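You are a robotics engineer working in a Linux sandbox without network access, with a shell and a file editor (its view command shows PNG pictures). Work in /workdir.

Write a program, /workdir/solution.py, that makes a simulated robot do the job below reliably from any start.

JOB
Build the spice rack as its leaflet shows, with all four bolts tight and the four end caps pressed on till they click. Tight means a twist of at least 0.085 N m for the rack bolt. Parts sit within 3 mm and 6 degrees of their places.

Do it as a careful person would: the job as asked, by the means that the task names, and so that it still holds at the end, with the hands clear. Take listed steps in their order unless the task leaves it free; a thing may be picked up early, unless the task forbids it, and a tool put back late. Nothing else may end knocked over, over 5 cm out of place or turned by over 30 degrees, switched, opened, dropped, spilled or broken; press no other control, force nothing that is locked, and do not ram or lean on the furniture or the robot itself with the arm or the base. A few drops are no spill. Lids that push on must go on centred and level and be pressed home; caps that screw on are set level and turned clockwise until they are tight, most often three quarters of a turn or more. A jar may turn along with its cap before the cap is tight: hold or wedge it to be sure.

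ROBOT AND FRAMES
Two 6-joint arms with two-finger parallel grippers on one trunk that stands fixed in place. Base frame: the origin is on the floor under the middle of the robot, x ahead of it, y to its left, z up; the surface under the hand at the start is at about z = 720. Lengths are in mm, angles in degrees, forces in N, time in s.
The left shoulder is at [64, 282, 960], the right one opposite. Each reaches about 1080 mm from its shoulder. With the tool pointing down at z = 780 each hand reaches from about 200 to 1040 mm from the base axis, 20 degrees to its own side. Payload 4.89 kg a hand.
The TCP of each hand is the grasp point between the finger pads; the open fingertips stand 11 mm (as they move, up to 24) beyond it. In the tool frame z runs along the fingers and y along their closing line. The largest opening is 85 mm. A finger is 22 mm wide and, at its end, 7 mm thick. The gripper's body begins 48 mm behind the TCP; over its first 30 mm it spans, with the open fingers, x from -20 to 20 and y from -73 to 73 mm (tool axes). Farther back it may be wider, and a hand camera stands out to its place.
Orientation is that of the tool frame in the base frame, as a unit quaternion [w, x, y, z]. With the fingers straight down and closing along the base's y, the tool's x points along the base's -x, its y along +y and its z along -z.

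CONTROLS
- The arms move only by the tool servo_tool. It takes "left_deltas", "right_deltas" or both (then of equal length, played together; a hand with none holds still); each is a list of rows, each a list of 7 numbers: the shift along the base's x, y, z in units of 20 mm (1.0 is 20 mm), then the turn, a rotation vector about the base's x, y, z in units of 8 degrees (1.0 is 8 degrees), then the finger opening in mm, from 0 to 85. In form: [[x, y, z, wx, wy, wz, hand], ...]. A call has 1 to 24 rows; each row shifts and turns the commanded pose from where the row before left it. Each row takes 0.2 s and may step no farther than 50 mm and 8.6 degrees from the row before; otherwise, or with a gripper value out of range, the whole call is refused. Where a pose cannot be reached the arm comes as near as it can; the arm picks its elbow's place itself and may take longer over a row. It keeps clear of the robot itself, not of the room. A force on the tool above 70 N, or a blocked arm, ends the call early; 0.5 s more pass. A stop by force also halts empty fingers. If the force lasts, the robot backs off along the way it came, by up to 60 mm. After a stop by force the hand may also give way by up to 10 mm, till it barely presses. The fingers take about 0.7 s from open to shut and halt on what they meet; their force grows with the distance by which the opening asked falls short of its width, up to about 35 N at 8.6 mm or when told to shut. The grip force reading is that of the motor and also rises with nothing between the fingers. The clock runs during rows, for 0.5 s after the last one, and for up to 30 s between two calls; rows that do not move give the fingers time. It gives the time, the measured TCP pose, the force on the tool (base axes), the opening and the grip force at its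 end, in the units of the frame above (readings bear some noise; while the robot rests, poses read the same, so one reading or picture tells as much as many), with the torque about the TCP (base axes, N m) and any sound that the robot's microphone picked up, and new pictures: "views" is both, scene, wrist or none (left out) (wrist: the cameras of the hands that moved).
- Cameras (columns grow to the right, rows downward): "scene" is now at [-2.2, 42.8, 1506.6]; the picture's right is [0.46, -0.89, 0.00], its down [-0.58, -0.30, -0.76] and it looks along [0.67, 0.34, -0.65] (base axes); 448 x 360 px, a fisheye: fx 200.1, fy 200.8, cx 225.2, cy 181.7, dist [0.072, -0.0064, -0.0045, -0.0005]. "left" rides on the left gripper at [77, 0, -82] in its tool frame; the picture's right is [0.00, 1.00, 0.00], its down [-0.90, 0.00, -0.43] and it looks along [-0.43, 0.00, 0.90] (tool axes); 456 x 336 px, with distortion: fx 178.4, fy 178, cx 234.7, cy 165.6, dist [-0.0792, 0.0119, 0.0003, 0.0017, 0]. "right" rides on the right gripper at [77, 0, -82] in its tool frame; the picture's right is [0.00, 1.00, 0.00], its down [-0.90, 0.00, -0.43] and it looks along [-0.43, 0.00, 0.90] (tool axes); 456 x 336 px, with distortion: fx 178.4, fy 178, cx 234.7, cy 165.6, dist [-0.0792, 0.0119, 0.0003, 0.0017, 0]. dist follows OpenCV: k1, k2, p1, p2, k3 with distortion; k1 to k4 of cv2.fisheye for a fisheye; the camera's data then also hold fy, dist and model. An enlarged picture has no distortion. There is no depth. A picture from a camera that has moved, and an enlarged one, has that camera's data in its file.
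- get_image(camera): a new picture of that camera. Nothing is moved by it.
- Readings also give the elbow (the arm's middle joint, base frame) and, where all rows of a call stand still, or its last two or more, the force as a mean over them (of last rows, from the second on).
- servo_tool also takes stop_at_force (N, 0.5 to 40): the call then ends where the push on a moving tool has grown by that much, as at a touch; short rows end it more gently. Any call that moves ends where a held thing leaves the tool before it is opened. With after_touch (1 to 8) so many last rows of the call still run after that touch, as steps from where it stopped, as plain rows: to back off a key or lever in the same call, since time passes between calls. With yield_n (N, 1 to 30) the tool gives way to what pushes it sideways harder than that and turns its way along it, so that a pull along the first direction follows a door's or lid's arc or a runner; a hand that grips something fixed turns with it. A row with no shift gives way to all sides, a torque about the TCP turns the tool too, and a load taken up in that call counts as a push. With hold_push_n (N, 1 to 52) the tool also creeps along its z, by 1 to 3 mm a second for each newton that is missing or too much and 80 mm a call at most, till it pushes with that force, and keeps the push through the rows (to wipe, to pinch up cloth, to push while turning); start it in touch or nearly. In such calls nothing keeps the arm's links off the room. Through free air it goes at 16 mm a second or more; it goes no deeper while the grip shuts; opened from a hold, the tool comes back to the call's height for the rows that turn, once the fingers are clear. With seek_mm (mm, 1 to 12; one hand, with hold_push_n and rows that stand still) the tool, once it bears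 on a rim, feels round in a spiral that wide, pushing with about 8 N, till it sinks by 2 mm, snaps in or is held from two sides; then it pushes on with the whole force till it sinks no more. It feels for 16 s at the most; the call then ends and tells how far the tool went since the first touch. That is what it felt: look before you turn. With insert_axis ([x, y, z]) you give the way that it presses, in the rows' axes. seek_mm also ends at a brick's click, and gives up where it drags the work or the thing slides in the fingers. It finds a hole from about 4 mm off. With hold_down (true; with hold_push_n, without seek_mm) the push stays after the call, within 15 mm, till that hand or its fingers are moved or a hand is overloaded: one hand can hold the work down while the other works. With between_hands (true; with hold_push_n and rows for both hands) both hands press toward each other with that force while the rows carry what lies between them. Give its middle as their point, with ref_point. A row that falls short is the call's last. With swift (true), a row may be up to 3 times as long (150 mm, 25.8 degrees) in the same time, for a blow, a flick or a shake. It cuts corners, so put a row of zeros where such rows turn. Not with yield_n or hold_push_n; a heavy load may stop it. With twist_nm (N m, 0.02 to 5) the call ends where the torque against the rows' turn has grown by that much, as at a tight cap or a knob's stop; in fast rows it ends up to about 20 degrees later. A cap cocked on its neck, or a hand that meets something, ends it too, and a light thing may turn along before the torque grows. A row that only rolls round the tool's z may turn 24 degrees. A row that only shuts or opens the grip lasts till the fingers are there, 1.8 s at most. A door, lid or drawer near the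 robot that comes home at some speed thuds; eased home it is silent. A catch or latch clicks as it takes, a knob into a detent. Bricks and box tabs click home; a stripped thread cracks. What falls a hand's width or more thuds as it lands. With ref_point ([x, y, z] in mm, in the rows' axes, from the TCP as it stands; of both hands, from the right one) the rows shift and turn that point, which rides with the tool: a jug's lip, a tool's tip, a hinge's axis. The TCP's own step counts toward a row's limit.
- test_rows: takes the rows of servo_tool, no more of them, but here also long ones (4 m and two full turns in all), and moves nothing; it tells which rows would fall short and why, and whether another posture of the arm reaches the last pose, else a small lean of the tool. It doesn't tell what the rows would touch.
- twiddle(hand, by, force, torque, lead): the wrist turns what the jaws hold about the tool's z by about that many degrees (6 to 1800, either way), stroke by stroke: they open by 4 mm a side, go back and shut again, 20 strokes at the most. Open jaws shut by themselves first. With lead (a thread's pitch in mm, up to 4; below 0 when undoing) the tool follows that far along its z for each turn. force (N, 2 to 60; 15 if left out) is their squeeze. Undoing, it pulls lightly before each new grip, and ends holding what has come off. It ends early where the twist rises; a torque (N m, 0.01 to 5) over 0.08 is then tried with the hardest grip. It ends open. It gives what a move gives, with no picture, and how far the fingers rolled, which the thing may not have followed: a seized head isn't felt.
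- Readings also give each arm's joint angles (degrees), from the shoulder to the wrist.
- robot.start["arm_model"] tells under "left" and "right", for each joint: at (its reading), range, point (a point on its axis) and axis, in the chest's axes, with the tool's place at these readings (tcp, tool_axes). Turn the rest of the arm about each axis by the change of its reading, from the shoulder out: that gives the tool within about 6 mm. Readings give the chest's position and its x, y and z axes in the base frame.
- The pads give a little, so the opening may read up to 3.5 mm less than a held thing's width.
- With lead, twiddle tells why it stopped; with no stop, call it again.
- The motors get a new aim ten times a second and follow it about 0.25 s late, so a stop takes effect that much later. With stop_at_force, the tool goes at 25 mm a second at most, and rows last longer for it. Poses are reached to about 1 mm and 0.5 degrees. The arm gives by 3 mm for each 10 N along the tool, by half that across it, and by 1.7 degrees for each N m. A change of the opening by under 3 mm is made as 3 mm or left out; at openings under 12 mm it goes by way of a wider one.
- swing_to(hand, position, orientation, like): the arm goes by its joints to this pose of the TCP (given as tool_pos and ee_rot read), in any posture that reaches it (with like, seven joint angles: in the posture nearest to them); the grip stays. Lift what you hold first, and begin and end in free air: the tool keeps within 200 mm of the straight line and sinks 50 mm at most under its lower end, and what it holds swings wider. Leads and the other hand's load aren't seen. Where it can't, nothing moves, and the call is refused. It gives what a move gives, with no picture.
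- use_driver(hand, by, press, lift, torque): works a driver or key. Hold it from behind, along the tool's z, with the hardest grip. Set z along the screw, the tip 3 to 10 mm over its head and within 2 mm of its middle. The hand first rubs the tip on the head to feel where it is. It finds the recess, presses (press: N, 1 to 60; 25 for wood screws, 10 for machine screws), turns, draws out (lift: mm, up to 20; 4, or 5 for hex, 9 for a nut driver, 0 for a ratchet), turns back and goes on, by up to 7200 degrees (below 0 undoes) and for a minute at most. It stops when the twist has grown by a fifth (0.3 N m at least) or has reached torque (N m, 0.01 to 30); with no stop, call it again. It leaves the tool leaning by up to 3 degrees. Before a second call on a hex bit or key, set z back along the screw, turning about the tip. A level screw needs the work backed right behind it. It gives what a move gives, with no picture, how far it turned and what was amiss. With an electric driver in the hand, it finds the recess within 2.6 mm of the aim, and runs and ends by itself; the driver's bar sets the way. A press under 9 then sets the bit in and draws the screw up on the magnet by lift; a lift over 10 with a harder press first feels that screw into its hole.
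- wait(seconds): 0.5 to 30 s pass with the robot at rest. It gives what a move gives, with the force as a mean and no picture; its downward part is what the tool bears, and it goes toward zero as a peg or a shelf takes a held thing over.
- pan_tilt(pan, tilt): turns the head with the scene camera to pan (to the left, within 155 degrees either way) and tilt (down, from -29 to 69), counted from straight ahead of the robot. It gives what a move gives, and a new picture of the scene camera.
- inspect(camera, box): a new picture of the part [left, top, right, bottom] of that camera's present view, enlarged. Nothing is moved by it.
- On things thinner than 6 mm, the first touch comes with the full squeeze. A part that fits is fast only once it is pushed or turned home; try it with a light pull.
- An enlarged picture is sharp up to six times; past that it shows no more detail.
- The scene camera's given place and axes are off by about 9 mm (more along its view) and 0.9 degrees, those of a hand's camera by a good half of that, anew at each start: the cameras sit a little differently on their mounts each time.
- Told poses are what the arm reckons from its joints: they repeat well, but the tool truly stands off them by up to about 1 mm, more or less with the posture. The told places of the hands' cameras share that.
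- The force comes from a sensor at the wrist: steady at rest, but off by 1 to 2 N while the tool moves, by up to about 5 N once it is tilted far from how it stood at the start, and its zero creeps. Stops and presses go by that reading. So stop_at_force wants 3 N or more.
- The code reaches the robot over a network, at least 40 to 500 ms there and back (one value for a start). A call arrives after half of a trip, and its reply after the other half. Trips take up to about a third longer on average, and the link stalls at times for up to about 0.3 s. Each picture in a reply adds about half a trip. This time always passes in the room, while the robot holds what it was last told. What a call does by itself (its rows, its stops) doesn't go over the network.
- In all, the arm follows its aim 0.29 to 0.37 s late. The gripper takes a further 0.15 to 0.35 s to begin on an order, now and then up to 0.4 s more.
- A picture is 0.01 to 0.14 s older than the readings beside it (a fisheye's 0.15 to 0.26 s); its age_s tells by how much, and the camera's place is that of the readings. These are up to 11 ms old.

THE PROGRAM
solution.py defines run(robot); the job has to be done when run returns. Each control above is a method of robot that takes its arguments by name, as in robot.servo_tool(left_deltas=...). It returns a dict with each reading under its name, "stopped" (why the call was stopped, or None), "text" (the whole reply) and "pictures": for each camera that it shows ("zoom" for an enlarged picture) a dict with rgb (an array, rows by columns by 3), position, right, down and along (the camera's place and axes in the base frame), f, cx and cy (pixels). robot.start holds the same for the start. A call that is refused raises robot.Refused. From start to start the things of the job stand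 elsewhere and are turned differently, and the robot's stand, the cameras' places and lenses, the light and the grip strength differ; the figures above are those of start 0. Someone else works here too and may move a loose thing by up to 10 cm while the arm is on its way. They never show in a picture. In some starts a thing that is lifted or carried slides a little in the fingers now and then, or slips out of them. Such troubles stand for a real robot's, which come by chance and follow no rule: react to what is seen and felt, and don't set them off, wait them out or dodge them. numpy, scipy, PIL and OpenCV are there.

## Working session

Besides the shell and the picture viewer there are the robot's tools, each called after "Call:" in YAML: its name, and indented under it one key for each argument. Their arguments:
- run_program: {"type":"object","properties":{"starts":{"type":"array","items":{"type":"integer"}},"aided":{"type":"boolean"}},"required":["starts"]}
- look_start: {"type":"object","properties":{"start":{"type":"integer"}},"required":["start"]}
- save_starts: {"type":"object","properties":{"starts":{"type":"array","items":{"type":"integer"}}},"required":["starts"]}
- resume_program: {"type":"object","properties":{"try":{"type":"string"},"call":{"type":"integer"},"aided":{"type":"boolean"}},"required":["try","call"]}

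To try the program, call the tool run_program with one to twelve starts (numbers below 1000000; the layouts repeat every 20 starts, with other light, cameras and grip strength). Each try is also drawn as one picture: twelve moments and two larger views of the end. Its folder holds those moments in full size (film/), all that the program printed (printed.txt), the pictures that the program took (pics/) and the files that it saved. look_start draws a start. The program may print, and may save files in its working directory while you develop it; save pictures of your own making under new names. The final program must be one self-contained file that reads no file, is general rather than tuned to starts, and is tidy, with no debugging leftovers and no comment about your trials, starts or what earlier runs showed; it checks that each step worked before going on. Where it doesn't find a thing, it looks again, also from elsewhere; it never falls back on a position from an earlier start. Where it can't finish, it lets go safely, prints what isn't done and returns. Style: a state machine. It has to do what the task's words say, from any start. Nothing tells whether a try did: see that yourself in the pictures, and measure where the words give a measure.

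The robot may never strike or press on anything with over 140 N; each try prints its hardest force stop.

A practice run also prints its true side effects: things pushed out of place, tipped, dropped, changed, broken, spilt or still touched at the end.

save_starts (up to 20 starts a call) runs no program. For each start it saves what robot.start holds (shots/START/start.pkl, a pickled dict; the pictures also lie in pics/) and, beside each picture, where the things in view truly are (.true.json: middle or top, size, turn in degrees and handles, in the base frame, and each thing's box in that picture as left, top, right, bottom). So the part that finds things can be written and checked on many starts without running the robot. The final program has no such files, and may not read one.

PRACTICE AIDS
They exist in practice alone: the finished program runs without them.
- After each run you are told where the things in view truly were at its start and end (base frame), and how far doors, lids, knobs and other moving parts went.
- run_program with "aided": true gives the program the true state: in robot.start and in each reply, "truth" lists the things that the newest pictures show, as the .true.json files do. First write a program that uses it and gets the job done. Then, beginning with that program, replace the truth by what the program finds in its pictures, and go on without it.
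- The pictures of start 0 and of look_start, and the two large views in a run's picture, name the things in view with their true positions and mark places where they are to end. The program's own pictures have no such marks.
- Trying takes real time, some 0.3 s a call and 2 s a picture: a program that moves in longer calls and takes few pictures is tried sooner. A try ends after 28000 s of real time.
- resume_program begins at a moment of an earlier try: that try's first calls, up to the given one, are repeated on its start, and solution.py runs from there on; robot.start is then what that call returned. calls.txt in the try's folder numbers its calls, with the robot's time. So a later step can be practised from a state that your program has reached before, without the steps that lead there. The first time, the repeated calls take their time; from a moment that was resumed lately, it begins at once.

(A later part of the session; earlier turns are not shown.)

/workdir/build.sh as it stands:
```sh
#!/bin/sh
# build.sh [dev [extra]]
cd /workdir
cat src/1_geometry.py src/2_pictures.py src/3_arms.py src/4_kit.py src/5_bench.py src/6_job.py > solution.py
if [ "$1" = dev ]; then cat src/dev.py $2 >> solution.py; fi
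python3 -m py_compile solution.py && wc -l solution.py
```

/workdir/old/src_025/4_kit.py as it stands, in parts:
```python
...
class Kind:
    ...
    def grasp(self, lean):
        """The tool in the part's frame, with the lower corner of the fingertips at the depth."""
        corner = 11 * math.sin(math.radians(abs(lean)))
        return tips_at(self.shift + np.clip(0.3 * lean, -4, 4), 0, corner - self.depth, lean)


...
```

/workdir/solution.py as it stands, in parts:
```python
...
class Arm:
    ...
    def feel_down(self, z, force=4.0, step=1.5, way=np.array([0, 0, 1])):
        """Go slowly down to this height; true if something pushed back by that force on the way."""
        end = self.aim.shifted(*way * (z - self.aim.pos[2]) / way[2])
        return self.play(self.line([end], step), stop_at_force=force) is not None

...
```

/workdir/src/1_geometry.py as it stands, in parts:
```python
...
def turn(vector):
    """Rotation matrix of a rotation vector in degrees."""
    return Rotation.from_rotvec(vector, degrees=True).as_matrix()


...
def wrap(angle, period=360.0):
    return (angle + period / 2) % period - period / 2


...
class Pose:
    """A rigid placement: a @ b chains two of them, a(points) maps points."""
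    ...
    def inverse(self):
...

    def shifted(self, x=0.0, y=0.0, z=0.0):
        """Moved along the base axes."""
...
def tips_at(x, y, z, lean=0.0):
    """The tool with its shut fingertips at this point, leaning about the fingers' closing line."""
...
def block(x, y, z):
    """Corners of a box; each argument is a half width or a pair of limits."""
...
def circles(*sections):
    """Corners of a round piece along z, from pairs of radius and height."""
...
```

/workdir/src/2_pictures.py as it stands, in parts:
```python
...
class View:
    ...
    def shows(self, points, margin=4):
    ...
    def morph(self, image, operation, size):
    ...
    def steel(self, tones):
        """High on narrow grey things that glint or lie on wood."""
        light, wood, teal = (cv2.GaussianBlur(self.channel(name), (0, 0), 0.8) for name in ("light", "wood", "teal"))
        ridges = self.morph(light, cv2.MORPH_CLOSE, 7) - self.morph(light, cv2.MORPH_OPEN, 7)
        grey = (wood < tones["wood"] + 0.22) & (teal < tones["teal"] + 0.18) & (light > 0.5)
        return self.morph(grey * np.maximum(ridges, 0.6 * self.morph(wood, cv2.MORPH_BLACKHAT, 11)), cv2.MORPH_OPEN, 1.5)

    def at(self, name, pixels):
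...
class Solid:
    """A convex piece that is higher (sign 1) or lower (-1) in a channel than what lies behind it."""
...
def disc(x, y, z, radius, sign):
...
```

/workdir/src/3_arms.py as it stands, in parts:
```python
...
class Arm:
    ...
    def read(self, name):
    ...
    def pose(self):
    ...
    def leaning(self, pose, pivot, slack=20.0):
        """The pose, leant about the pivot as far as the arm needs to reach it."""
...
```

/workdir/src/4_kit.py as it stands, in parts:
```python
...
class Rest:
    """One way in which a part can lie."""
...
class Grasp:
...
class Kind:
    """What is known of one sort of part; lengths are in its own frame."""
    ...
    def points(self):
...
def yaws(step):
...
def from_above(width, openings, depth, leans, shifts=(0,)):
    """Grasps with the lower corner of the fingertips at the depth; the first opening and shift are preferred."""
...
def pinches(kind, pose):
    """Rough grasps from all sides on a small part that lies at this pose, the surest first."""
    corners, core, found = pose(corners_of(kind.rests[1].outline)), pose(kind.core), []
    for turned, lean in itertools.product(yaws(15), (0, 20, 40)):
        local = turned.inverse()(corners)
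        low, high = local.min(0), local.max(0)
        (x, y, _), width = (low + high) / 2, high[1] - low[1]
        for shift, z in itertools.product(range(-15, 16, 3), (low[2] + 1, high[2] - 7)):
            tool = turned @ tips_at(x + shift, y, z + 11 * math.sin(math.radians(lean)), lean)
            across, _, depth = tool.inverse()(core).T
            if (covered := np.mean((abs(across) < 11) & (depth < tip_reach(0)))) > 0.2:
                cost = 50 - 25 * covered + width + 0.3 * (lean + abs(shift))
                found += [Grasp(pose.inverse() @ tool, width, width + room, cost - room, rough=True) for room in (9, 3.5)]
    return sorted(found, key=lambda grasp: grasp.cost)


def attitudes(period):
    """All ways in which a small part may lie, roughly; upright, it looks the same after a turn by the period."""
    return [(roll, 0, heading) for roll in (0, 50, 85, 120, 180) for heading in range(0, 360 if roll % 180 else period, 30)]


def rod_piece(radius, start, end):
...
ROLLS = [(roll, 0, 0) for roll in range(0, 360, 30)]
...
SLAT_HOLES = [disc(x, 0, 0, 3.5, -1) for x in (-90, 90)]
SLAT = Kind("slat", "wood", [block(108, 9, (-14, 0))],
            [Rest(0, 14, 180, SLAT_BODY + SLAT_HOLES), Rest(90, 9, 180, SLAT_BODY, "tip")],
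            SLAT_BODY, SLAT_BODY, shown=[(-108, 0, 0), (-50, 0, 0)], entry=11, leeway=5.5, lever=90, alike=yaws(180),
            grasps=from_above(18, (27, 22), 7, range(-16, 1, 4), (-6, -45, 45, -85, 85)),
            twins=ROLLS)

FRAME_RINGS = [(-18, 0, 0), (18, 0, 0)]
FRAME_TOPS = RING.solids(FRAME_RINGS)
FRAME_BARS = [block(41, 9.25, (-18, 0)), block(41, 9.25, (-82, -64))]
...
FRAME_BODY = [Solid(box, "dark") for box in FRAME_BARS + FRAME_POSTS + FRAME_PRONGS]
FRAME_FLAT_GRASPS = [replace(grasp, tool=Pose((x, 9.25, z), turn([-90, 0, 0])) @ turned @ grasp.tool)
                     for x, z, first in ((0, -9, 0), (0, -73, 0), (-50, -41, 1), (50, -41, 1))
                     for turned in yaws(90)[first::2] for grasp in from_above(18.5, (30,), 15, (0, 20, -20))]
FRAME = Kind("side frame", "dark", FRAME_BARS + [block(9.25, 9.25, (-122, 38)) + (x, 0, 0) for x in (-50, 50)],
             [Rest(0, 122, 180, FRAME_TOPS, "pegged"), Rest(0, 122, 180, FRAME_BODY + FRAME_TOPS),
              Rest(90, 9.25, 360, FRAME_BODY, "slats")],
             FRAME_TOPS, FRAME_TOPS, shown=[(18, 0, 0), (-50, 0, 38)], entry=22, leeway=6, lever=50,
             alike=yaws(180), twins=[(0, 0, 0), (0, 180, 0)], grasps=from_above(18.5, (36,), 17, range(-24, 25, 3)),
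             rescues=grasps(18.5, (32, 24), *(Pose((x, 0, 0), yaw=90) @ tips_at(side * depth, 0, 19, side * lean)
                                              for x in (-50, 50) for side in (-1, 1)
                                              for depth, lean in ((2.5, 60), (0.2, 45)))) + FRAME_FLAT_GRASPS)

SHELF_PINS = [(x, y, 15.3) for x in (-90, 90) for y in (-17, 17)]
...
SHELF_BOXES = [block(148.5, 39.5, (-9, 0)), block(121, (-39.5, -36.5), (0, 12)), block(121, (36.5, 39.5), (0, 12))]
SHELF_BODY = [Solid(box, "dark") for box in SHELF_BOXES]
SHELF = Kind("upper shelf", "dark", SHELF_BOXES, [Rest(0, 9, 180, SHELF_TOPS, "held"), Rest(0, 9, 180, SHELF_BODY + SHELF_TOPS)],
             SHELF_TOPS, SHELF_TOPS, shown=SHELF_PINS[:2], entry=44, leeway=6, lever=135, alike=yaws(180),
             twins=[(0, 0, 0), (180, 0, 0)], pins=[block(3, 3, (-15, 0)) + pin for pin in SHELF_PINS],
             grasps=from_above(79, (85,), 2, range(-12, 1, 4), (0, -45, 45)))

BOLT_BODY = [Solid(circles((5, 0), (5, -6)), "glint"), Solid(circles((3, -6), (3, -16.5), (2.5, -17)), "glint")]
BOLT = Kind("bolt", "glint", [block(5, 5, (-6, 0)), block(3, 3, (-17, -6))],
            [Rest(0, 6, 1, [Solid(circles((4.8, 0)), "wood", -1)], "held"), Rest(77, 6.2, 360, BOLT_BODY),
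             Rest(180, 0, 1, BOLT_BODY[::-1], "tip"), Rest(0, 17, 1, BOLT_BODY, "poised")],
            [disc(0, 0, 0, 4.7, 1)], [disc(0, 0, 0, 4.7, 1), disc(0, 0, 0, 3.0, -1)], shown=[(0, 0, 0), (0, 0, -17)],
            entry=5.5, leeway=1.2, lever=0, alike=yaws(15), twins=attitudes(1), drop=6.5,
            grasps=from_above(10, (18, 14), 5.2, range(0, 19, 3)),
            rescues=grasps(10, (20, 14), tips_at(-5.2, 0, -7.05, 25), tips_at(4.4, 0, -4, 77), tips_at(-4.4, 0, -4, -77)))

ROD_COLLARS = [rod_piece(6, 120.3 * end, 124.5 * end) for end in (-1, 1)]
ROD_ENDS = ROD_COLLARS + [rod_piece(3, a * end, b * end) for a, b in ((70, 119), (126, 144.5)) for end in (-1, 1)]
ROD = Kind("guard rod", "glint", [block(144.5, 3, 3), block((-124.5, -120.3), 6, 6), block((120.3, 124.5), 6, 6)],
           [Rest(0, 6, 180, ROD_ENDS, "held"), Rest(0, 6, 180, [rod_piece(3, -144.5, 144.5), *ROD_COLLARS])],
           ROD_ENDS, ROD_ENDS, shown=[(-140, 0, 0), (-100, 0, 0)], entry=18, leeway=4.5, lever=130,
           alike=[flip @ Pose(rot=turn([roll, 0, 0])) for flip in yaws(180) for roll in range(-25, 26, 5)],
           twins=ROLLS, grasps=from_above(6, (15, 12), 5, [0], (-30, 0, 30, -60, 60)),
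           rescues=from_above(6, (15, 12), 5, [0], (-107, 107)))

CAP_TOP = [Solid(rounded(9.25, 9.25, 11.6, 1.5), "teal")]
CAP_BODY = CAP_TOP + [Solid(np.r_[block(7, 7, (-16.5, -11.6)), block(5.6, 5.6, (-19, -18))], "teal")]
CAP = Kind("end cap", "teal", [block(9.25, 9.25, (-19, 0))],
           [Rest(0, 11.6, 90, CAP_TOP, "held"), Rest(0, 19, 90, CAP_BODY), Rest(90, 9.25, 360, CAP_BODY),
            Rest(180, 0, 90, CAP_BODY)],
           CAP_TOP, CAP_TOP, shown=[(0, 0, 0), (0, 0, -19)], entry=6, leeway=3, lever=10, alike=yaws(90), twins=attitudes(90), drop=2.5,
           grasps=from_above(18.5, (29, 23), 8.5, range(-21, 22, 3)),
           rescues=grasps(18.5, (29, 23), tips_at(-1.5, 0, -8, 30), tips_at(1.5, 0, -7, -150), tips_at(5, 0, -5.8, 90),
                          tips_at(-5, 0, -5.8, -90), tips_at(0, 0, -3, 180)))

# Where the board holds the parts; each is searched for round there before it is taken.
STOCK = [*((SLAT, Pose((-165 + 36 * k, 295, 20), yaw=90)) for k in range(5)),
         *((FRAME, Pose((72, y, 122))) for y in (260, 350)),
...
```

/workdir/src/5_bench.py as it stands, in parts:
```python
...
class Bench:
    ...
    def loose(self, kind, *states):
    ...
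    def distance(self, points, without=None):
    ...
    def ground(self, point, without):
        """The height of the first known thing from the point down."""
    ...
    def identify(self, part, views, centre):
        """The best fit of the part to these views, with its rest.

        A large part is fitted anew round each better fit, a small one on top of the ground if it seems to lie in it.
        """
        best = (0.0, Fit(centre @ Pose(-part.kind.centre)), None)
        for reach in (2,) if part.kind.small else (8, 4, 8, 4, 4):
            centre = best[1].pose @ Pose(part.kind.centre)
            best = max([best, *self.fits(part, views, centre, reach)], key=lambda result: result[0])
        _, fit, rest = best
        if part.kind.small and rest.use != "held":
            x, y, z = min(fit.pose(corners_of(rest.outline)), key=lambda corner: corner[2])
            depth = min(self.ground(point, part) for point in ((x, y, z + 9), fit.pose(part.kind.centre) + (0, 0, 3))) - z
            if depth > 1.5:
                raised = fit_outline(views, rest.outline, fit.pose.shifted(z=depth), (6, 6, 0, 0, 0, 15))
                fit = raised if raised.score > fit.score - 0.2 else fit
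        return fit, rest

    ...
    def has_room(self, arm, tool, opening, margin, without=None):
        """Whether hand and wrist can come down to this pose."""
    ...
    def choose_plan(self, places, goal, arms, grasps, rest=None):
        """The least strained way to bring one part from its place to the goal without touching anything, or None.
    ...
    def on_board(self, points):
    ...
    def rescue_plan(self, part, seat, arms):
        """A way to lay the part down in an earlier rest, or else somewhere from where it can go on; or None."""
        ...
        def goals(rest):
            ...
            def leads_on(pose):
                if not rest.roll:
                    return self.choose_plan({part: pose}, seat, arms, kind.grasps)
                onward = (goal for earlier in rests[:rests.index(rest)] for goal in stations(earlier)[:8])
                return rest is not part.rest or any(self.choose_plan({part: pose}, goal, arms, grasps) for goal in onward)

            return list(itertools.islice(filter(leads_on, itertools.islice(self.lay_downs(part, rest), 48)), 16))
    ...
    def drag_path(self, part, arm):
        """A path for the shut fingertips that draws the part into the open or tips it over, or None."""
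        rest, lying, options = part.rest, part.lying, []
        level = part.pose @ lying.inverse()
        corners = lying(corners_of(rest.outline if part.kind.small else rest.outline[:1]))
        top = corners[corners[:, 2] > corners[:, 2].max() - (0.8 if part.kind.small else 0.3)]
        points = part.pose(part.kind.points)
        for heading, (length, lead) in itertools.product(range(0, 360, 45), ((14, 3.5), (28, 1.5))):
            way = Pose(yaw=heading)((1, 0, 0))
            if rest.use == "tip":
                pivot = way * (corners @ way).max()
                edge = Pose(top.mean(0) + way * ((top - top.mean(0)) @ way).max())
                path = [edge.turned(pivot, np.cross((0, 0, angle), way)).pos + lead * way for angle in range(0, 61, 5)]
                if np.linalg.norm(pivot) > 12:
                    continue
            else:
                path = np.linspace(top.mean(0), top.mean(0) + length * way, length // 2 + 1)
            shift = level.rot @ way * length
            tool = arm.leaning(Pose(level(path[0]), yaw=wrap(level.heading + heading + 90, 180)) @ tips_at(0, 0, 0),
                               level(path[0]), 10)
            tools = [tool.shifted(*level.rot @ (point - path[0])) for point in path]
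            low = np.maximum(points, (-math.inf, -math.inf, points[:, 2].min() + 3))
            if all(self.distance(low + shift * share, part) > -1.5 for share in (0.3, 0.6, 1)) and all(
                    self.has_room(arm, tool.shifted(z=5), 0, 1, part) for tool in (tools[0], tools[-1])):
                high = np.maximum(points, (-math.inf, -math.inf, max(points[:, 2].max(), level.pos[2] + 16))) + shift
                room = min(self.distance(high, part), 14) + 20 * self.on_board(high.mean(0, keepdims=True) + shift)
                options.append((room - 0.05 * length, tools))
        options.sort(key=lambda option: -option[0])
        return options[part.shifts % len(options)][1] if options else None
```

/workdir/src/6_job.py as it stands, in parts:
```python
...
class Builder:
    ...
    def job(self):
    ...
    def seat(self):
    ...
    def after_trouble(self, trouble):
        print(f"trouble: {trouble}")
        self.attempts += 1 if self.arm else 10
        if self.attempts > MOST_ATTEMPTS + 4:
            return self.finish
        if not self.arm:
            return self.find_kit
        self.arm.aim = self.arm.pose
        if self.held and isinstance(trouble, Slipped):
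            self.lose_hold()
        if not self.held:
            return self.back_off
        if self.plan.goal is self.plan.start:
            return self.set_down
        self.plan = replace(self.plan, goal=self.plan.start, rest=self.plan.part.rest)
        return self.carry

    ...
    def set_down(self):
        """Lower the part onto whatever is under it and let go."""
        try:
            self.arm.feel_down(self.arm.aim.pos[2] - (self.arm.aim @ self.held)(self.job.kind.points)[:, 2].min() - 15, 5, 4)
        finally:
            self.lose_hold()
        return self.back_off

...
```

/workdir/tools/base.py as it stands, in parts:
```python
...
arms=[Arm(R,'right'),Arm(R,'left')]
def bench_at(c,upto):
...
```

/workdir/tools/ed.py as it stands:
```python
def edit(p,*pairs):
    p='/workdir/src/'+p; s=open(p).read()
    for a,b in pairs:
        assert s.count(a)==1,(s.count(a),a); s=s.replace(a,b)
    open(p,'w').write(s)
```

```bash
cd /workdir && cat tools/base.py; cat > /tmp/t7.py <<'E'
exec(open('/workdir/tools/base.py').read())
c=(710,130)
for which,y in ((1,-213),(0,-228)):
    b,j=bench_at(c,12); k=j.kind; p=b.loose(k,'stock')[which]; rest=k.rests[1]
    print([q.pose.pos for q in b.loose(k,'stock')])
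    p.pose,p.rest,p.state=b.board@Pose((-15,y,18.4),yaw=1),rest,'astray'; seat=b.rack@j.seat
    plan=b.choose_plan({p:p.pose},seat,arms,k.grasps) or b.rescue_plan(p,seat,arms)
    if plan: t=plan.start@plan.grasp.tool; print(t.pos,t.yaw,t.tilt,t.rot[:,2],plan.grasp.opening)
    P=p.pose(k.points); low=np.maximum(P,(-math.inf,-math.inf,P[:,2].min()+3))
    print([b.distance(low+(0,s,0),p) for s in (0,-4,-8,-14,4,8,14)])
    print(b.has_room(arms[1],tips_at(*p.pose.pos+(0,0,8)),0,1,p))
E
timeout 500 python /tmp/t7.py
```

```text
exec(open('/workdir/tools/off.py').read())
import time
st=pickle.load(open('/workdir/shots/4/start.pkl','rb'))
class R: start=st
arms=[Arm(R,'right'),Arm(R,'left')]
def bench_at(c,upto):
    b=Bench(Pose((*c,0))); jobs=[j for j in leaflet() if j.action=='fit']
    for j in jobs[:upto]: b.loose(j.kind,'stock')[0].seat=j.seat
    return b,jobs[upto]
def case(c,upto,pos,h,ri):
    b,j=bench_at(c,upto); p=b.loose(j.kind,'stock')[0]; rest=j.kind.rests[ri]
    p.pose=Pose(pos,turn([0,0,h])@rest.pose.rot); p.rest=rest; p.state='astray'
    return b,j,p
def vw(run,ps,level,mount):
    z=zooms('/workdir/runs/'+run); return [View(load(z[p-1]),level,np.array(mount)) for p in ps]
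def ev(v):
    e=v.channels['new']; im=v.picture['rgb'].copy()//2
    im[...,0]+=np.uint8(127*np.clip(e,0,1)); im[...,2]+=np.uint8(100*(e==0)); return im
[array([690., -70.,  19.]), array([ 690., -110.,   19.])]
[np.float64(-0.6000000000000014), np.float64(-0.6000000000000014), np.float64(-0.6000000000000014), np.float64(-0.6000000000000014), np.float64(-2.1719107723801443), np.float64(-1.8995616765331391), np.float64(-1.9004755055947982)]
False
[array([690., -70.,  19.]), array([ 690., -110.,   19.])]
[ 695.14 -106.03   35.62] 1.0 24.99999999999999 [-0.01  0.42 -0.91] 15
[np.float64(-0.6000000000000014), np.float64(-2.3999999999999986), np.float64(-2.3999999999999986), np.float64(-2.3999999999999986), np.float64(-0.6000000000000014), np.float64(-0.6000000000000014), np.float64(-0.6000000000000014)]
True
```

```bash
cd /workdir && python - <<'E'
exec(open('/workdir/tools/ed.py').read())
edit('5_bench.py',("""            tool = arm.leaning(Pose(level(path[0]), yaw=wrap(level.heading + heading + 90, 180)) @ tips_at(0, 0, 0),
                               level(path[0]), 10)
            tools = [tool.shifted(*level.rot @ (point - path[0])) for point in path]
            low = np.maximum(points, (-math.inf, -math.inf, points[:, 2].min() + 3))
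            if all(self.distance(low + shift * share, part) > -1.5 for share in (0.3, 0.6, 1)) and all(
                    self.has_room(arm, tool.shifted(z=5), 0, 1, part) for tool in (tools[0], tools[-1])):
                high = np.maximum(points, (-math.inf, -math.inf, max(points[:, 2].max(), level.pos[2] + 16))) + shift
                room = min(self.distance(high, part), 14) + 20 * self.on_board(high.mean(0, keepdims=True) + shift)
                options.append((room - 0.05 * length, tools))
        options.sort(key=lambda option: -option[0])
        return options[part.shifts % len(options)][1] if options else None
""","""            free = all(self.distance(low + shift * share, part) > -1.5 for share in (0.3, 0.6, 1))
            if free and (tools := self.stroke(arm, part, level(path), level.heading + heading)):
                room = min(self.distance(high + shift, part), 14) + 20 * self.on_board([high.mean(0) + 2 * shift])
                options.append((room - 0.05 * length, tools))
        options.sort(key=lambda option: -option[0])
        return options[part.shifts % len(options)][1] if options else None

    def stroke(self, arm, part, path, heading):
        \"\"\"Poses of the tool with room for the hand that lead the shut fingertips along the path, or None.\"\"\"
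        along = wrap(heading + 90, 180)
        for yaw in (yaw for yaw in (along, along + 90, along - 90) if abs(yaw) < 115):
            tool = arm.leaning(Pose(path[0], yaw=yaw) @ tips_at(0, 0, 0), path[0], 10)
            tools = [tool.shifted(*point - path[0]) for point in path]
            if all(self.has_room(arm, end.shifted(z=5), 0, 1, part) for end in (tools[0], tools[-1])):
                return tools
        return None
"""),("""        points = part.pose(part.kind.points)
        for heading""","""        points = part.pose(part.kind.points)
        low, high = (np.maximum(points, (-math.inf, -math.inf, z))
                     for z in (points[:, 2].min() + 3, max(points[:, 2].max(), level.pos[2] + 16)))
        for heading"""))
E
cat > /tmp/t7.py <<'E'
exec(open('/workdir/tools/base.py').read())
for c in ((710,130),(810,-70),(610,-20)):
  for which,y in ((1,-213),(1,-211.5),(0,-225)):
    b,j=bench_at(c,12); k=j.kind; p=b.loose(k,'stock')[which]; rest=k.rests[1]
    p.pose,p.rest,p.state=b.board@Pose((-15,y,18.4),yaw=1),rest,'astray'; seat=b.rack@j.seat
    plan=b.choose_plan({p:p.pose},seat,arms,k.grasps) or b.rescue_plan(p,seat,arms)
    path=None if plan else b.drag_path(p,arms[0])
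    print(c,y,bool(plan),path and (path[0].pos,path[-1].pos-path[0].pos,path[0].yaw))
E
timeout 500 python /tmp/t7.py
```

```text
(710, 130) -213 False (array([695.  , -83.  ,  45.25]), array([  0.24, -14.  ,   0.  ]), 91.0)
(710, 130) -211.5 False (array([695.  , -81.5 ,  45.25]), array([  0.24, -14.  ,   0.  ]), 91.0)
(710, 130) -225 False (array([695.  , -95.  ,  45.25]), array([-0.24, 14.  ,  0.  ]), 91.0)
(810, -70) -213 False (array([ 795.  , -283.  ,   45.25]), array([  0.24, -14.  ,   0.  ]), 91.0)
(810, -70) -211.5 False (array([ 795.  , -281.5 ,   45.25]), array([  0.24, -14.  ,   0.  ]), 91.0)
(810, -70) -225 False (array([ 795.  , -295.  ,   45.25]), array([-0.24, 14.  ,  0.  ]), 91.0)
(610, -20) -213 False (array([ 595.  , -233.  ,   45.25]), array([  0.24, -14.  ,   0.  ]), 91.0)
(610, -20) -211.5 False (array([ 595.  , -231.5 ,   45.25]), array([  0.24, -14.  ,   0.  ]), 91.0)
(610, -20) -225 False (array([ 595.  , -245.  ,   45.25]), array([-0.24, 14.  ,  0.  ]), 91.0)
```

```bash
cd /workdir && awk 'length>120 {print FILENAME": "FNR": "length}' src/[1-6]*.py; python -m pyflakes solution.py 2>&1 | head; python -m pycodestyle --version 2>&1 | head -1
```

```text
src/2_pictures.py: 81: 121
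src/2_pictures.py: 286: 121
src/4_kit.py: 117: 122
src/4_kit.py: 123: 124
src/4_kit.py: 161: 129
src/4_kit.py: 173: 122
src/4_kit.py: 189: 136
src/5_bench.py: 153: 122
src/5_bench.py: 256: 123
src/5_bench.py: 291: 122
src/6_job.py: 170: 123
src/6_job.py: 385: 122
src/6_job.py: 497: 125
python3.13: No module named pyflakes
python3.13: No module named pycodestyle
```

```bash
cd /workdir && cp -r src old/src_038 && python - <<'E'
exec(open('/workdir/tools/ed.py').read())
edit('2_pictures.py',
("""        return self.morph(grey * np.maximum(ridges, 0.6 * self.morph(wood, cv2.MORPH_BLACKHAT, 11)), cv2.MORPH_OPEN, 1.5)
""","""        on_wood = self.morph(wood, cv2.MORPH_BLACKHAT, 11)
        return self.morph(grey * np.maximum(ridges, 0.6 * on_wood), cv2.MORPH_OPEN, 1.5)
"""),
("""    \"\"\"Allowed points round the middle at which something new of this size shows in most pictures, the clearest first.\"\"\"""",
 """    \"\"\"Allowed points round the middle at which most pictures show something new of this size, clearest first.\"\"\""""))
edit('4_kit.py',
("""                found += [Grasp(pose.inverse() @ tool, width, width + room, cost - room, rough=True) for room in (9, 3.5)]
""","""                found += [Grasp(pose.inverse() @ tool, width, width + room, cost - room, rough=True)
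                          for room in (9, 3.5)]
"""),
("""    return [(roll, 0, heading) for roll in (0, 50, 85, 120, 180) for heading in range(0, 360 if roll % 180 else period, 30)]
""","""    return [(roll, 0, heading) for roll in (0, 50, 85, 120, 180)
            for heading in range(0, 360 if roll % 180 else period, 30)]
"""),
("""SLAT = Kind("slat", "wood", [block(108, 9, (-14, 0))],
            [Rest(0, 14, 180, SLAT_BODY + SLAT_HOLES), Rest(90, 9, 180, SLAT_BODY, "tip")],
            SLAT_BODY, SLAT_BODY, shown=[(-108, 0, 0), (-50, 0, 0)], entry=11, leeway=5.5, lever=90, alike=yaws(180),
            grasps=from_above(18, (27, 22), 7, range(-16, 1, 4), (-6, -45, 45, -85, 85)),
            twins=ROLLS)
""","""SLAT = Kind(
    "slat", look="wood", boxes=[block(108, 9, (-14, 0))],
    rests=[Rest(0, 14, 180, SLAT_BODY + SLAT_HOLES), Rest(90, 9, 180, SLAT_BODY, "tip")],
    on_rack=SLAT_BODY, in_hand=SLAT_BODY, shown=[(-108, 0, 0), (-50, 0, 0)],
    entry=11, leeway=5.5, lever=90, alike=yaws(180), twins=ROLLS,
    grasps=from_above(18, (27, 22), 7, range(-16, 1, 4), (-6, -45, 45, -85, 85)))
"""),
("""FRAME = Kind("side frame", "dark", FRAME_BARS + [block(9.25, 9.25, (-122, 38)) + (x, 0, 0) for x in (-50, 50)],
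             [Rest(0, 122, 180, FRAME_TOPS, "pegged"), Rest(0, 122, 180, FRAME_BODY + FRAME_TOPS),
              Rest(90, 9.25, 360, FRAME_BODY, "slats")],
             FRAME_TOPS, FRAME_TOPS, shown=[(18, 0, 0), (-50, 0, 38)], entry=22, leeway=6, lever=50,
             alike=yaws(180), twins=[(0, 0, 0), (0, 180, 0)], grasps=from_above(18.5, (36,), 17, range(-24, 25, 3)),
             rescues=grasps(18.5, (32, 24), *(Pose((x, 0, 0), yaw=90) @ tips_at(side * depth, 0, 19, side * lean)
                                              for x in (-50, 50) for side in (-1, 1)
                                              for depth, lean in ((2.5, 60), (0.2, 45)))) + FRAME_FLAT_GRASPS)
""","""FRAME_PRONG_TOOLS = [Pose((x, 0, 0), yaw=90) @ tips_at(side * depth, 0, 19, side * lean)
                     for x in (-50, 50) for side in (-1, 1) for depth, lean in ((2.5, 60), (0.2, 45))]
FRAME = Kind(
    "side frame", look="dark", boxes=FRAME_BARS + [block(9.25, 9.25, (-122, 38)) + (x, 0, 0) for x in (-50, 50)],
    rests=[Rest(0, 122, 180, FRAME_TOPS, "pegged"), Rest(0, 122, 180, FRAME_BODY + FRAME_TOPS),
           Rest(90, 9.25, 360, FRAME_BODY, "slats")],
    on_rack=FRAME_TOPS, in_hand=FRAME_TOPS, shown=[(18, 0, 0), (-50, 0, 38)],
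    entry=22, leeway=6, lever=50, alike=yaws(180), twins=[(0, 0, 0), (0, 180, 0)],
    grasps=from_above(18.5, (36,), 17, range(-24, 25, 3)),
    rescues=grasps(18.5, (32, 24), *FRAME_PRONG_TOOLS) + FRAME_FLAT_GRASPS)
"""),
("""SHELF = Kind("upper shelf", "dark", SHELF_BOXES, [Rest(0, 9, 180, SHELF_TOPS, "held"), Rest(0, 9, 180, SHELF_BODY + SHELF_TOPS)],
             SHELF_TOPS, SHELF_TOPS, shown=SHELF_PINS[:2], entry=44, leeway=6, lever=135, alike=yaws(180),
             twins=[(0, 0, 0), (180, 0, 0)], pins=[block(3, 3, (-15, 0)) + pin for pin in SHELF_PINS],
             grasps=from_above(79, (85,), 2, range(-12, 1, 4), (0, -45, 45)))
""","""SHELF = Kind(
    "upper shelf", look="dark", boxes=SHELF_BOXES, pins=[block(3, 3, (-15, 0)) + pin for pin in SHELF_PINS],
    rests=[Rest(0, 9, 180, SHELF_TOPS, "held"), Rest(0, 9, 180, SHELF_BODY + SHELF_TOPS)],
    on_rack=SHELF_TOPS, in_hand=SHELF_TOPS, shown=SHELF_PINS[:2],
    entry=44, leeway=6, lever=135, alike=yaws(180), twins=[(0, 0, 0), (180, 0, 0)],
    grasps=from_above(79, (85,), 2, range(-12, 1, 4), (0, -45, 45)))
"""),
("""BOLT = Kind("bolt", "glint", [block(5, 5, (-6, 0)), block(3, 3, (-17, -6))],
            [Rest(0, 6, 1, [Solid(circles((4.8, 0)), "wood", -1)], "held"), Rest(77, 6.2, 360, BOLT_BODY),
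             Rest(180, 0, 1, BOLT_BODY[::-1], "tip"), Rest(0, 17, 1, BOLT_BODY, "poised")],
            [disc(0, 0, 0, 4.7, 1)], [disc(0, 0, 0, 4.7, 1), disc(0, 0, 0, 3.0, -1)], shown=[(0, 0, 0), (0, 0, -17)],
            entry=5.5, leeway=1.2, lever=0, alike=yaws(15), twins=attitudes(1), drop=6.5,
            grasps=from_above(10, (18, 14), 5.2, range(0, 19, 3)),
            rescues=grasps(10, (20, 14), tips_at(-5.2, 0, -7.05, 25), tips_at(4.4, 0, -4, 77), tips_at(-4.4, 0, -4, -77)))
""","""BOLT_TOP = [disc(0, 0, 0, 4.7, 1)]
BOLT = Kind(
    "bolt", look="glint", boxes=[block(5, 5, (-6, 0)), block(3, 3, (-17, -6))],
    rests=[Rest(0, 6, 1, [Solid(circles((4.8, 0)), "wood", -1)], "held"), Rest(77, 6.2, 360, BOLT_BODY),
           Rest(180, 0, 1, BOLT_BODY[::-1], "tip"), Rest(0, 17, 1, BOLT_BODY, "poised")],
    on_rack=BOLT_TOP, in_hand=BOLT_TOP + [disc(0, 0, 0, 3.0, -1)], shown=[(0, 0, 0), (0, 0, -17)],
    entry=5.5, leeway=1.2, lever=0, alike=yaws(15), twins=attitudes(1), drop=6.5,
    grasps=from_above(10, (18, 14), 5.2, range(0, 19, 3)),
    rescues=grasps(10, (20, 14), tips_at(-5.2, 0, -7.05, 25), tips_at(4.4, 0, -4, 77), tips_at(-4.4, 0, -4, -77)))
"""),
("""ROD = Kind("guard rod", "glint", [block(144.5, 3, 3), block((-124.5, -120.3), 6, 6), block((120.3, 124.5), 6, 6)],
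           [Rest(0, 6, 180, ROD_ENDS, "held"), Rest(0, 6, 180, [rod_piece(3, -144.5, 144.5), *ROD_COLLARS])],
           ROD_ENDS, ROD_ENDS, shown=[(-140, 0, 0), (-100, 0, 0)], entry=18, leeway=4.5, lever=130,
           alike=[flip @ Pose(rot=turn([roll, 0, 0])) for flip in yaws(180) for roll in range(-25, 26, 5)],
           twins=ROLLS, grasps=from_above(6, (15, 12), 5, [0], (-30, 0, 30, -60, 60)),
           rescues=from_above(6, (15, 12), 5, [0], (-107, 107)))
""","""ROD = Kind(
    "guard rod", look="glint", boxes=[block(144.5, 3, 3), block((-124.5, -120.3), 6, 6), block((120.3, 124.5), 6, 6)],
    rests=[Rest(0, 6, 180, ROD_ENDS, "held"), Rest(0, 6, 180, [rod_piece(3, -144.5, 144.5), *ROD_COLLARS])],
    on_rack=ROD_ENDS, in_hand=ROD_ENDS, shown=[(-140, 0, 0), (-100, 0, 0)],
    entry=18, leeway=4.5, lever=130, twins=ROLLS,
    alike=[flip @ Pose(rot=turn([roll, 0, 0])) for flip in yaws(180) for roll in range(-25, 26, 5)],
    grasps=from_above(6, (15, 12), 5, [0], (-30, 0, 30, -60, 60)),
    rescues=from_above(6, (15, 12), 5, [0], (-107, 107)))
"""),
("""CAP = Kind("end cap", "teal", [block(9.25, 9.25, (-19, 0))],
           [Rest(0, 11.6, 90, CAP_TOP, "held"), Rest(0, 19, 90, CAP_BODY), Rest(90, 9.25, 360, CAP_BODY),
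            Rest(180, 0, 90, CAP_BODY)],
           CAP_TOP, CAP_TOP, shown=[(0, 0, 0), (0, 0, -19)], entry=6, leeway=3, lever=10, alike=yaws(90), twins=attitudes(90), drop=2.5,
           grasps=from_above(18.5, (29, 23), 8.5, range(-21, 22, 3)),
           rescues=grasps(18.5, (29, 23), tips_at(-1.5, 0, -8, 30), tips_at(1.5, 0, -7, -150), tips_at(5, 0, -5.8, 90),
                          tips_at(-5, 0, -5.8, -90), tips_at(0, 0, -3, 180)))
""","""CAP = Kind(
    "end cap", look="teal", boxes=[block(9.25, 9.25, (-19, 0))],
    rests=[Rest(0, 11.6, 90, CAP_TOP, "held"), Rest(0, 19, 90, CAP_BODY), Rest(90, 9.25, 360, CAP_BODY),
           Rest(180, 0, 90, CAP_BODY)],
    on_rack=CAP_TOP, in_hand=CAP_TOP, shown=[(0, 0, 0), (0, 0, -19)],
    entry=6, leeway=3, lever=10, alike=yaws(90), twins=attitudes(90), drop=2.5,
    grasps=from_above(18.5, (29, 23), 8.5, range(-21, 22, 3)),
    rescues=grasps(18.5, (29, 23), tips_at(-1.5, 0, -8, 30), tips_at(1.5, 0, -7, -150), tips_at(5, 0, -5.8, 90),
                   tips_at(-5, 0, -5.8, -90), tips_at(0, 0, -3, 180)))
"""))
edit('5_bench.py',
("""            depth = min(self.ground(point, part) for point in ((x, y, z + 9), fit.pose(part.kind.centre) + (0, 0, 3))) - z
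""","""            above = (x, y, z + 9), fit.pose(part.kind.centre) + (0, 0, 3)
            depth = min(self.ground(point, part) for point in above) - z
"""),
("""        \"\"\"Poses in which the part can be laid down in this rest: its holder, and free places, near and open ones first.\"\"\"""",
 """        \"\"\"Poses for laying the part down in this rest: its holder, and free places, near and open ones first.\"\"\""""),
("""                onward = (goal for earlier in rests[:rests.index(rest)] for goal in stations(earlier)[:8])
                return rest is not part.rest or any(self.choose_plan({part: pose}, goal, arms, grasps) for goal in onward)
""","""                onward = (self.choose_plan({part: pose}, goal, arms, grasps)
                          for earlier in rests[:rests.index(rest)] for goal in stations(earlier)[:8])
                return rest is not part.rest or any(onward)
"""))
edit('6_job.py',
("""        \"\"\"Look for a part, a small one first where it was, then at so many places round its trail. True if it is found.\"\"\"""",
 """        \"\"\"Look for a part, a small one first where it was, then at so many places round its trail; true if found.\"\"\""""),
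("""        \"\"\"Between the posts, an end flange of the shelf may stand on a frame: lower it anew, shifted along its length.\"\"\"""",
 """        \"\"\"An end flange of the shelf may stand on a frame: lower the shelf anew, shifted along its length.\"\"\""""),
("""        try:
            self.arm.feel_down(self.arm.aim.pos[2] - (self.arm.aim @ self.held)(self.job.kind.points)[:, 2].min() - 15, 5, 4)
""","""        lowest = (self.arm.aim @ self.held)(self.job.kind.points)[:, 2].min()
        try:
            self.arm.feel_down(self.arm.aim.pos[2] - lowest - 15, 5, 4)
"""))
s=open('/workdir/src/1_geometry.py').read()
open('/workdir/src/1_geometry.py','w').write('''"""Build the spice rack as its leaflet shows.

The head camera finds the kit's board. The hand cameras measure the rack and each part, which is then set in by feel
and checked in its seat. The bolts are turned down with the fingers and the caps pressed till they click. A part that
has slipped or is not in its holder is searched for and taken from where it lies.

Lengths are in mm, angles in degrees and forces in N; heights count from the top of the board.
"""
'''+s)
E
./build.sh; awk 'length>120 {print FILENAME": "FNR": "length}' solution.py; python - <<'E'
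import ast,re
src=open('/workdir/solution.py').read(); t=ast.parse(src)
names=[n.name for n in ast.walk(t) if isinstance(n,(ast.FunctionDef,ast.ClassDef))]+[x.id for n in t.body if isinstance(n,ast.Assign) for tg in n.targets for x in ast.walk(tg) if isinstance(x,ast.Name)]+[a.asname or a.name for n in t.body if isinstance(n,(ast.Import,ast.ImportFrom)) for a in n.names]
print([n for n in set(names) if len(re.findall(r'\b%s\b'%n,src))<2])
for f in ast.walk(t):
    if isinstance(f,ast.FunctionDef):
        st={x.id for x in ast.walk(f) if isinstance(x,ast.Name) and isinstance(x.ctx,ast.Store)}|{a.arg for a in f.args.args}
        ld={x.id for x in ast.walk(f) if isinstance(x,ast.Name) and isinstance(x.ctx,ast.Load)}
        if st-ld-{'_','self'}: print(f.name,st-ld-{'_','self'})
E
N=8 timeout 500 python tools/mc.py bolt,boltup,cap3,frame,slat
```

```text
1924 solution.py
['__call__', '__matmul__']
bolt {'rest0': 2, 'rest1r': 4, 'rest1': 1, 'direct': 1} 21s
boltup
    {'drag': 8}
    2s
    ('drag', (810, 80), [-16.0, -442.0], -15, 54)
    ('drag', (810, 80), [-48.0, -436.0], -15, 19)
    ('drag', (610, -20), [-160.0, -261.0], 0, 209)
    ('drag', (710, 30), [-141.0, -270.0], 0, 339)
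    ('drag', (710, 80), [-222.0, -362.0], -15, 334)
    ('drag', (760, 30), [-127.0, -256.0], 0, 358)
    ('drag', (610, -20), [1.0, -362.0], 0, 179)
    ('drag', (760, 30), [-128.0, -388.0], 0, 264)
cap3
    {'drag': 3, 'rest2': 3, 'NONE': 1, 'rest3r': 1}
    40s
    ('drag', (810, -70), [27.0, -267.0], 0, 262)
    ('drag', (710, 80), [1.0, -260.0], 0, 24)
    ('drag', (610, 130), [33.0, -251.0], 0, 155)
    ('NONE', (810, 80), [40.0, -297.0], 0, 87)
frame {'direct': 7, 'rest1': 1} 2s
slat
    {'NONE': 1, 'direct': 7}
    1s
    ('NONE', (710, 30), [-3.0, 278.0], 6, 104)
```

```bash
cd /workdir && python - <<'E'
exec(open('/workdir/tools/ed.py').read())
edit('6_job.py',("""        print(f"trouble: {trouble}")
        self.attempts += 1""","""        print(f"trouble with the {self.job.kind.name}: {trouble}")
        self.attempts += 1"""))
E
./build.sh; cp -r src old/src_039
```

```text
1924 solution.py
```

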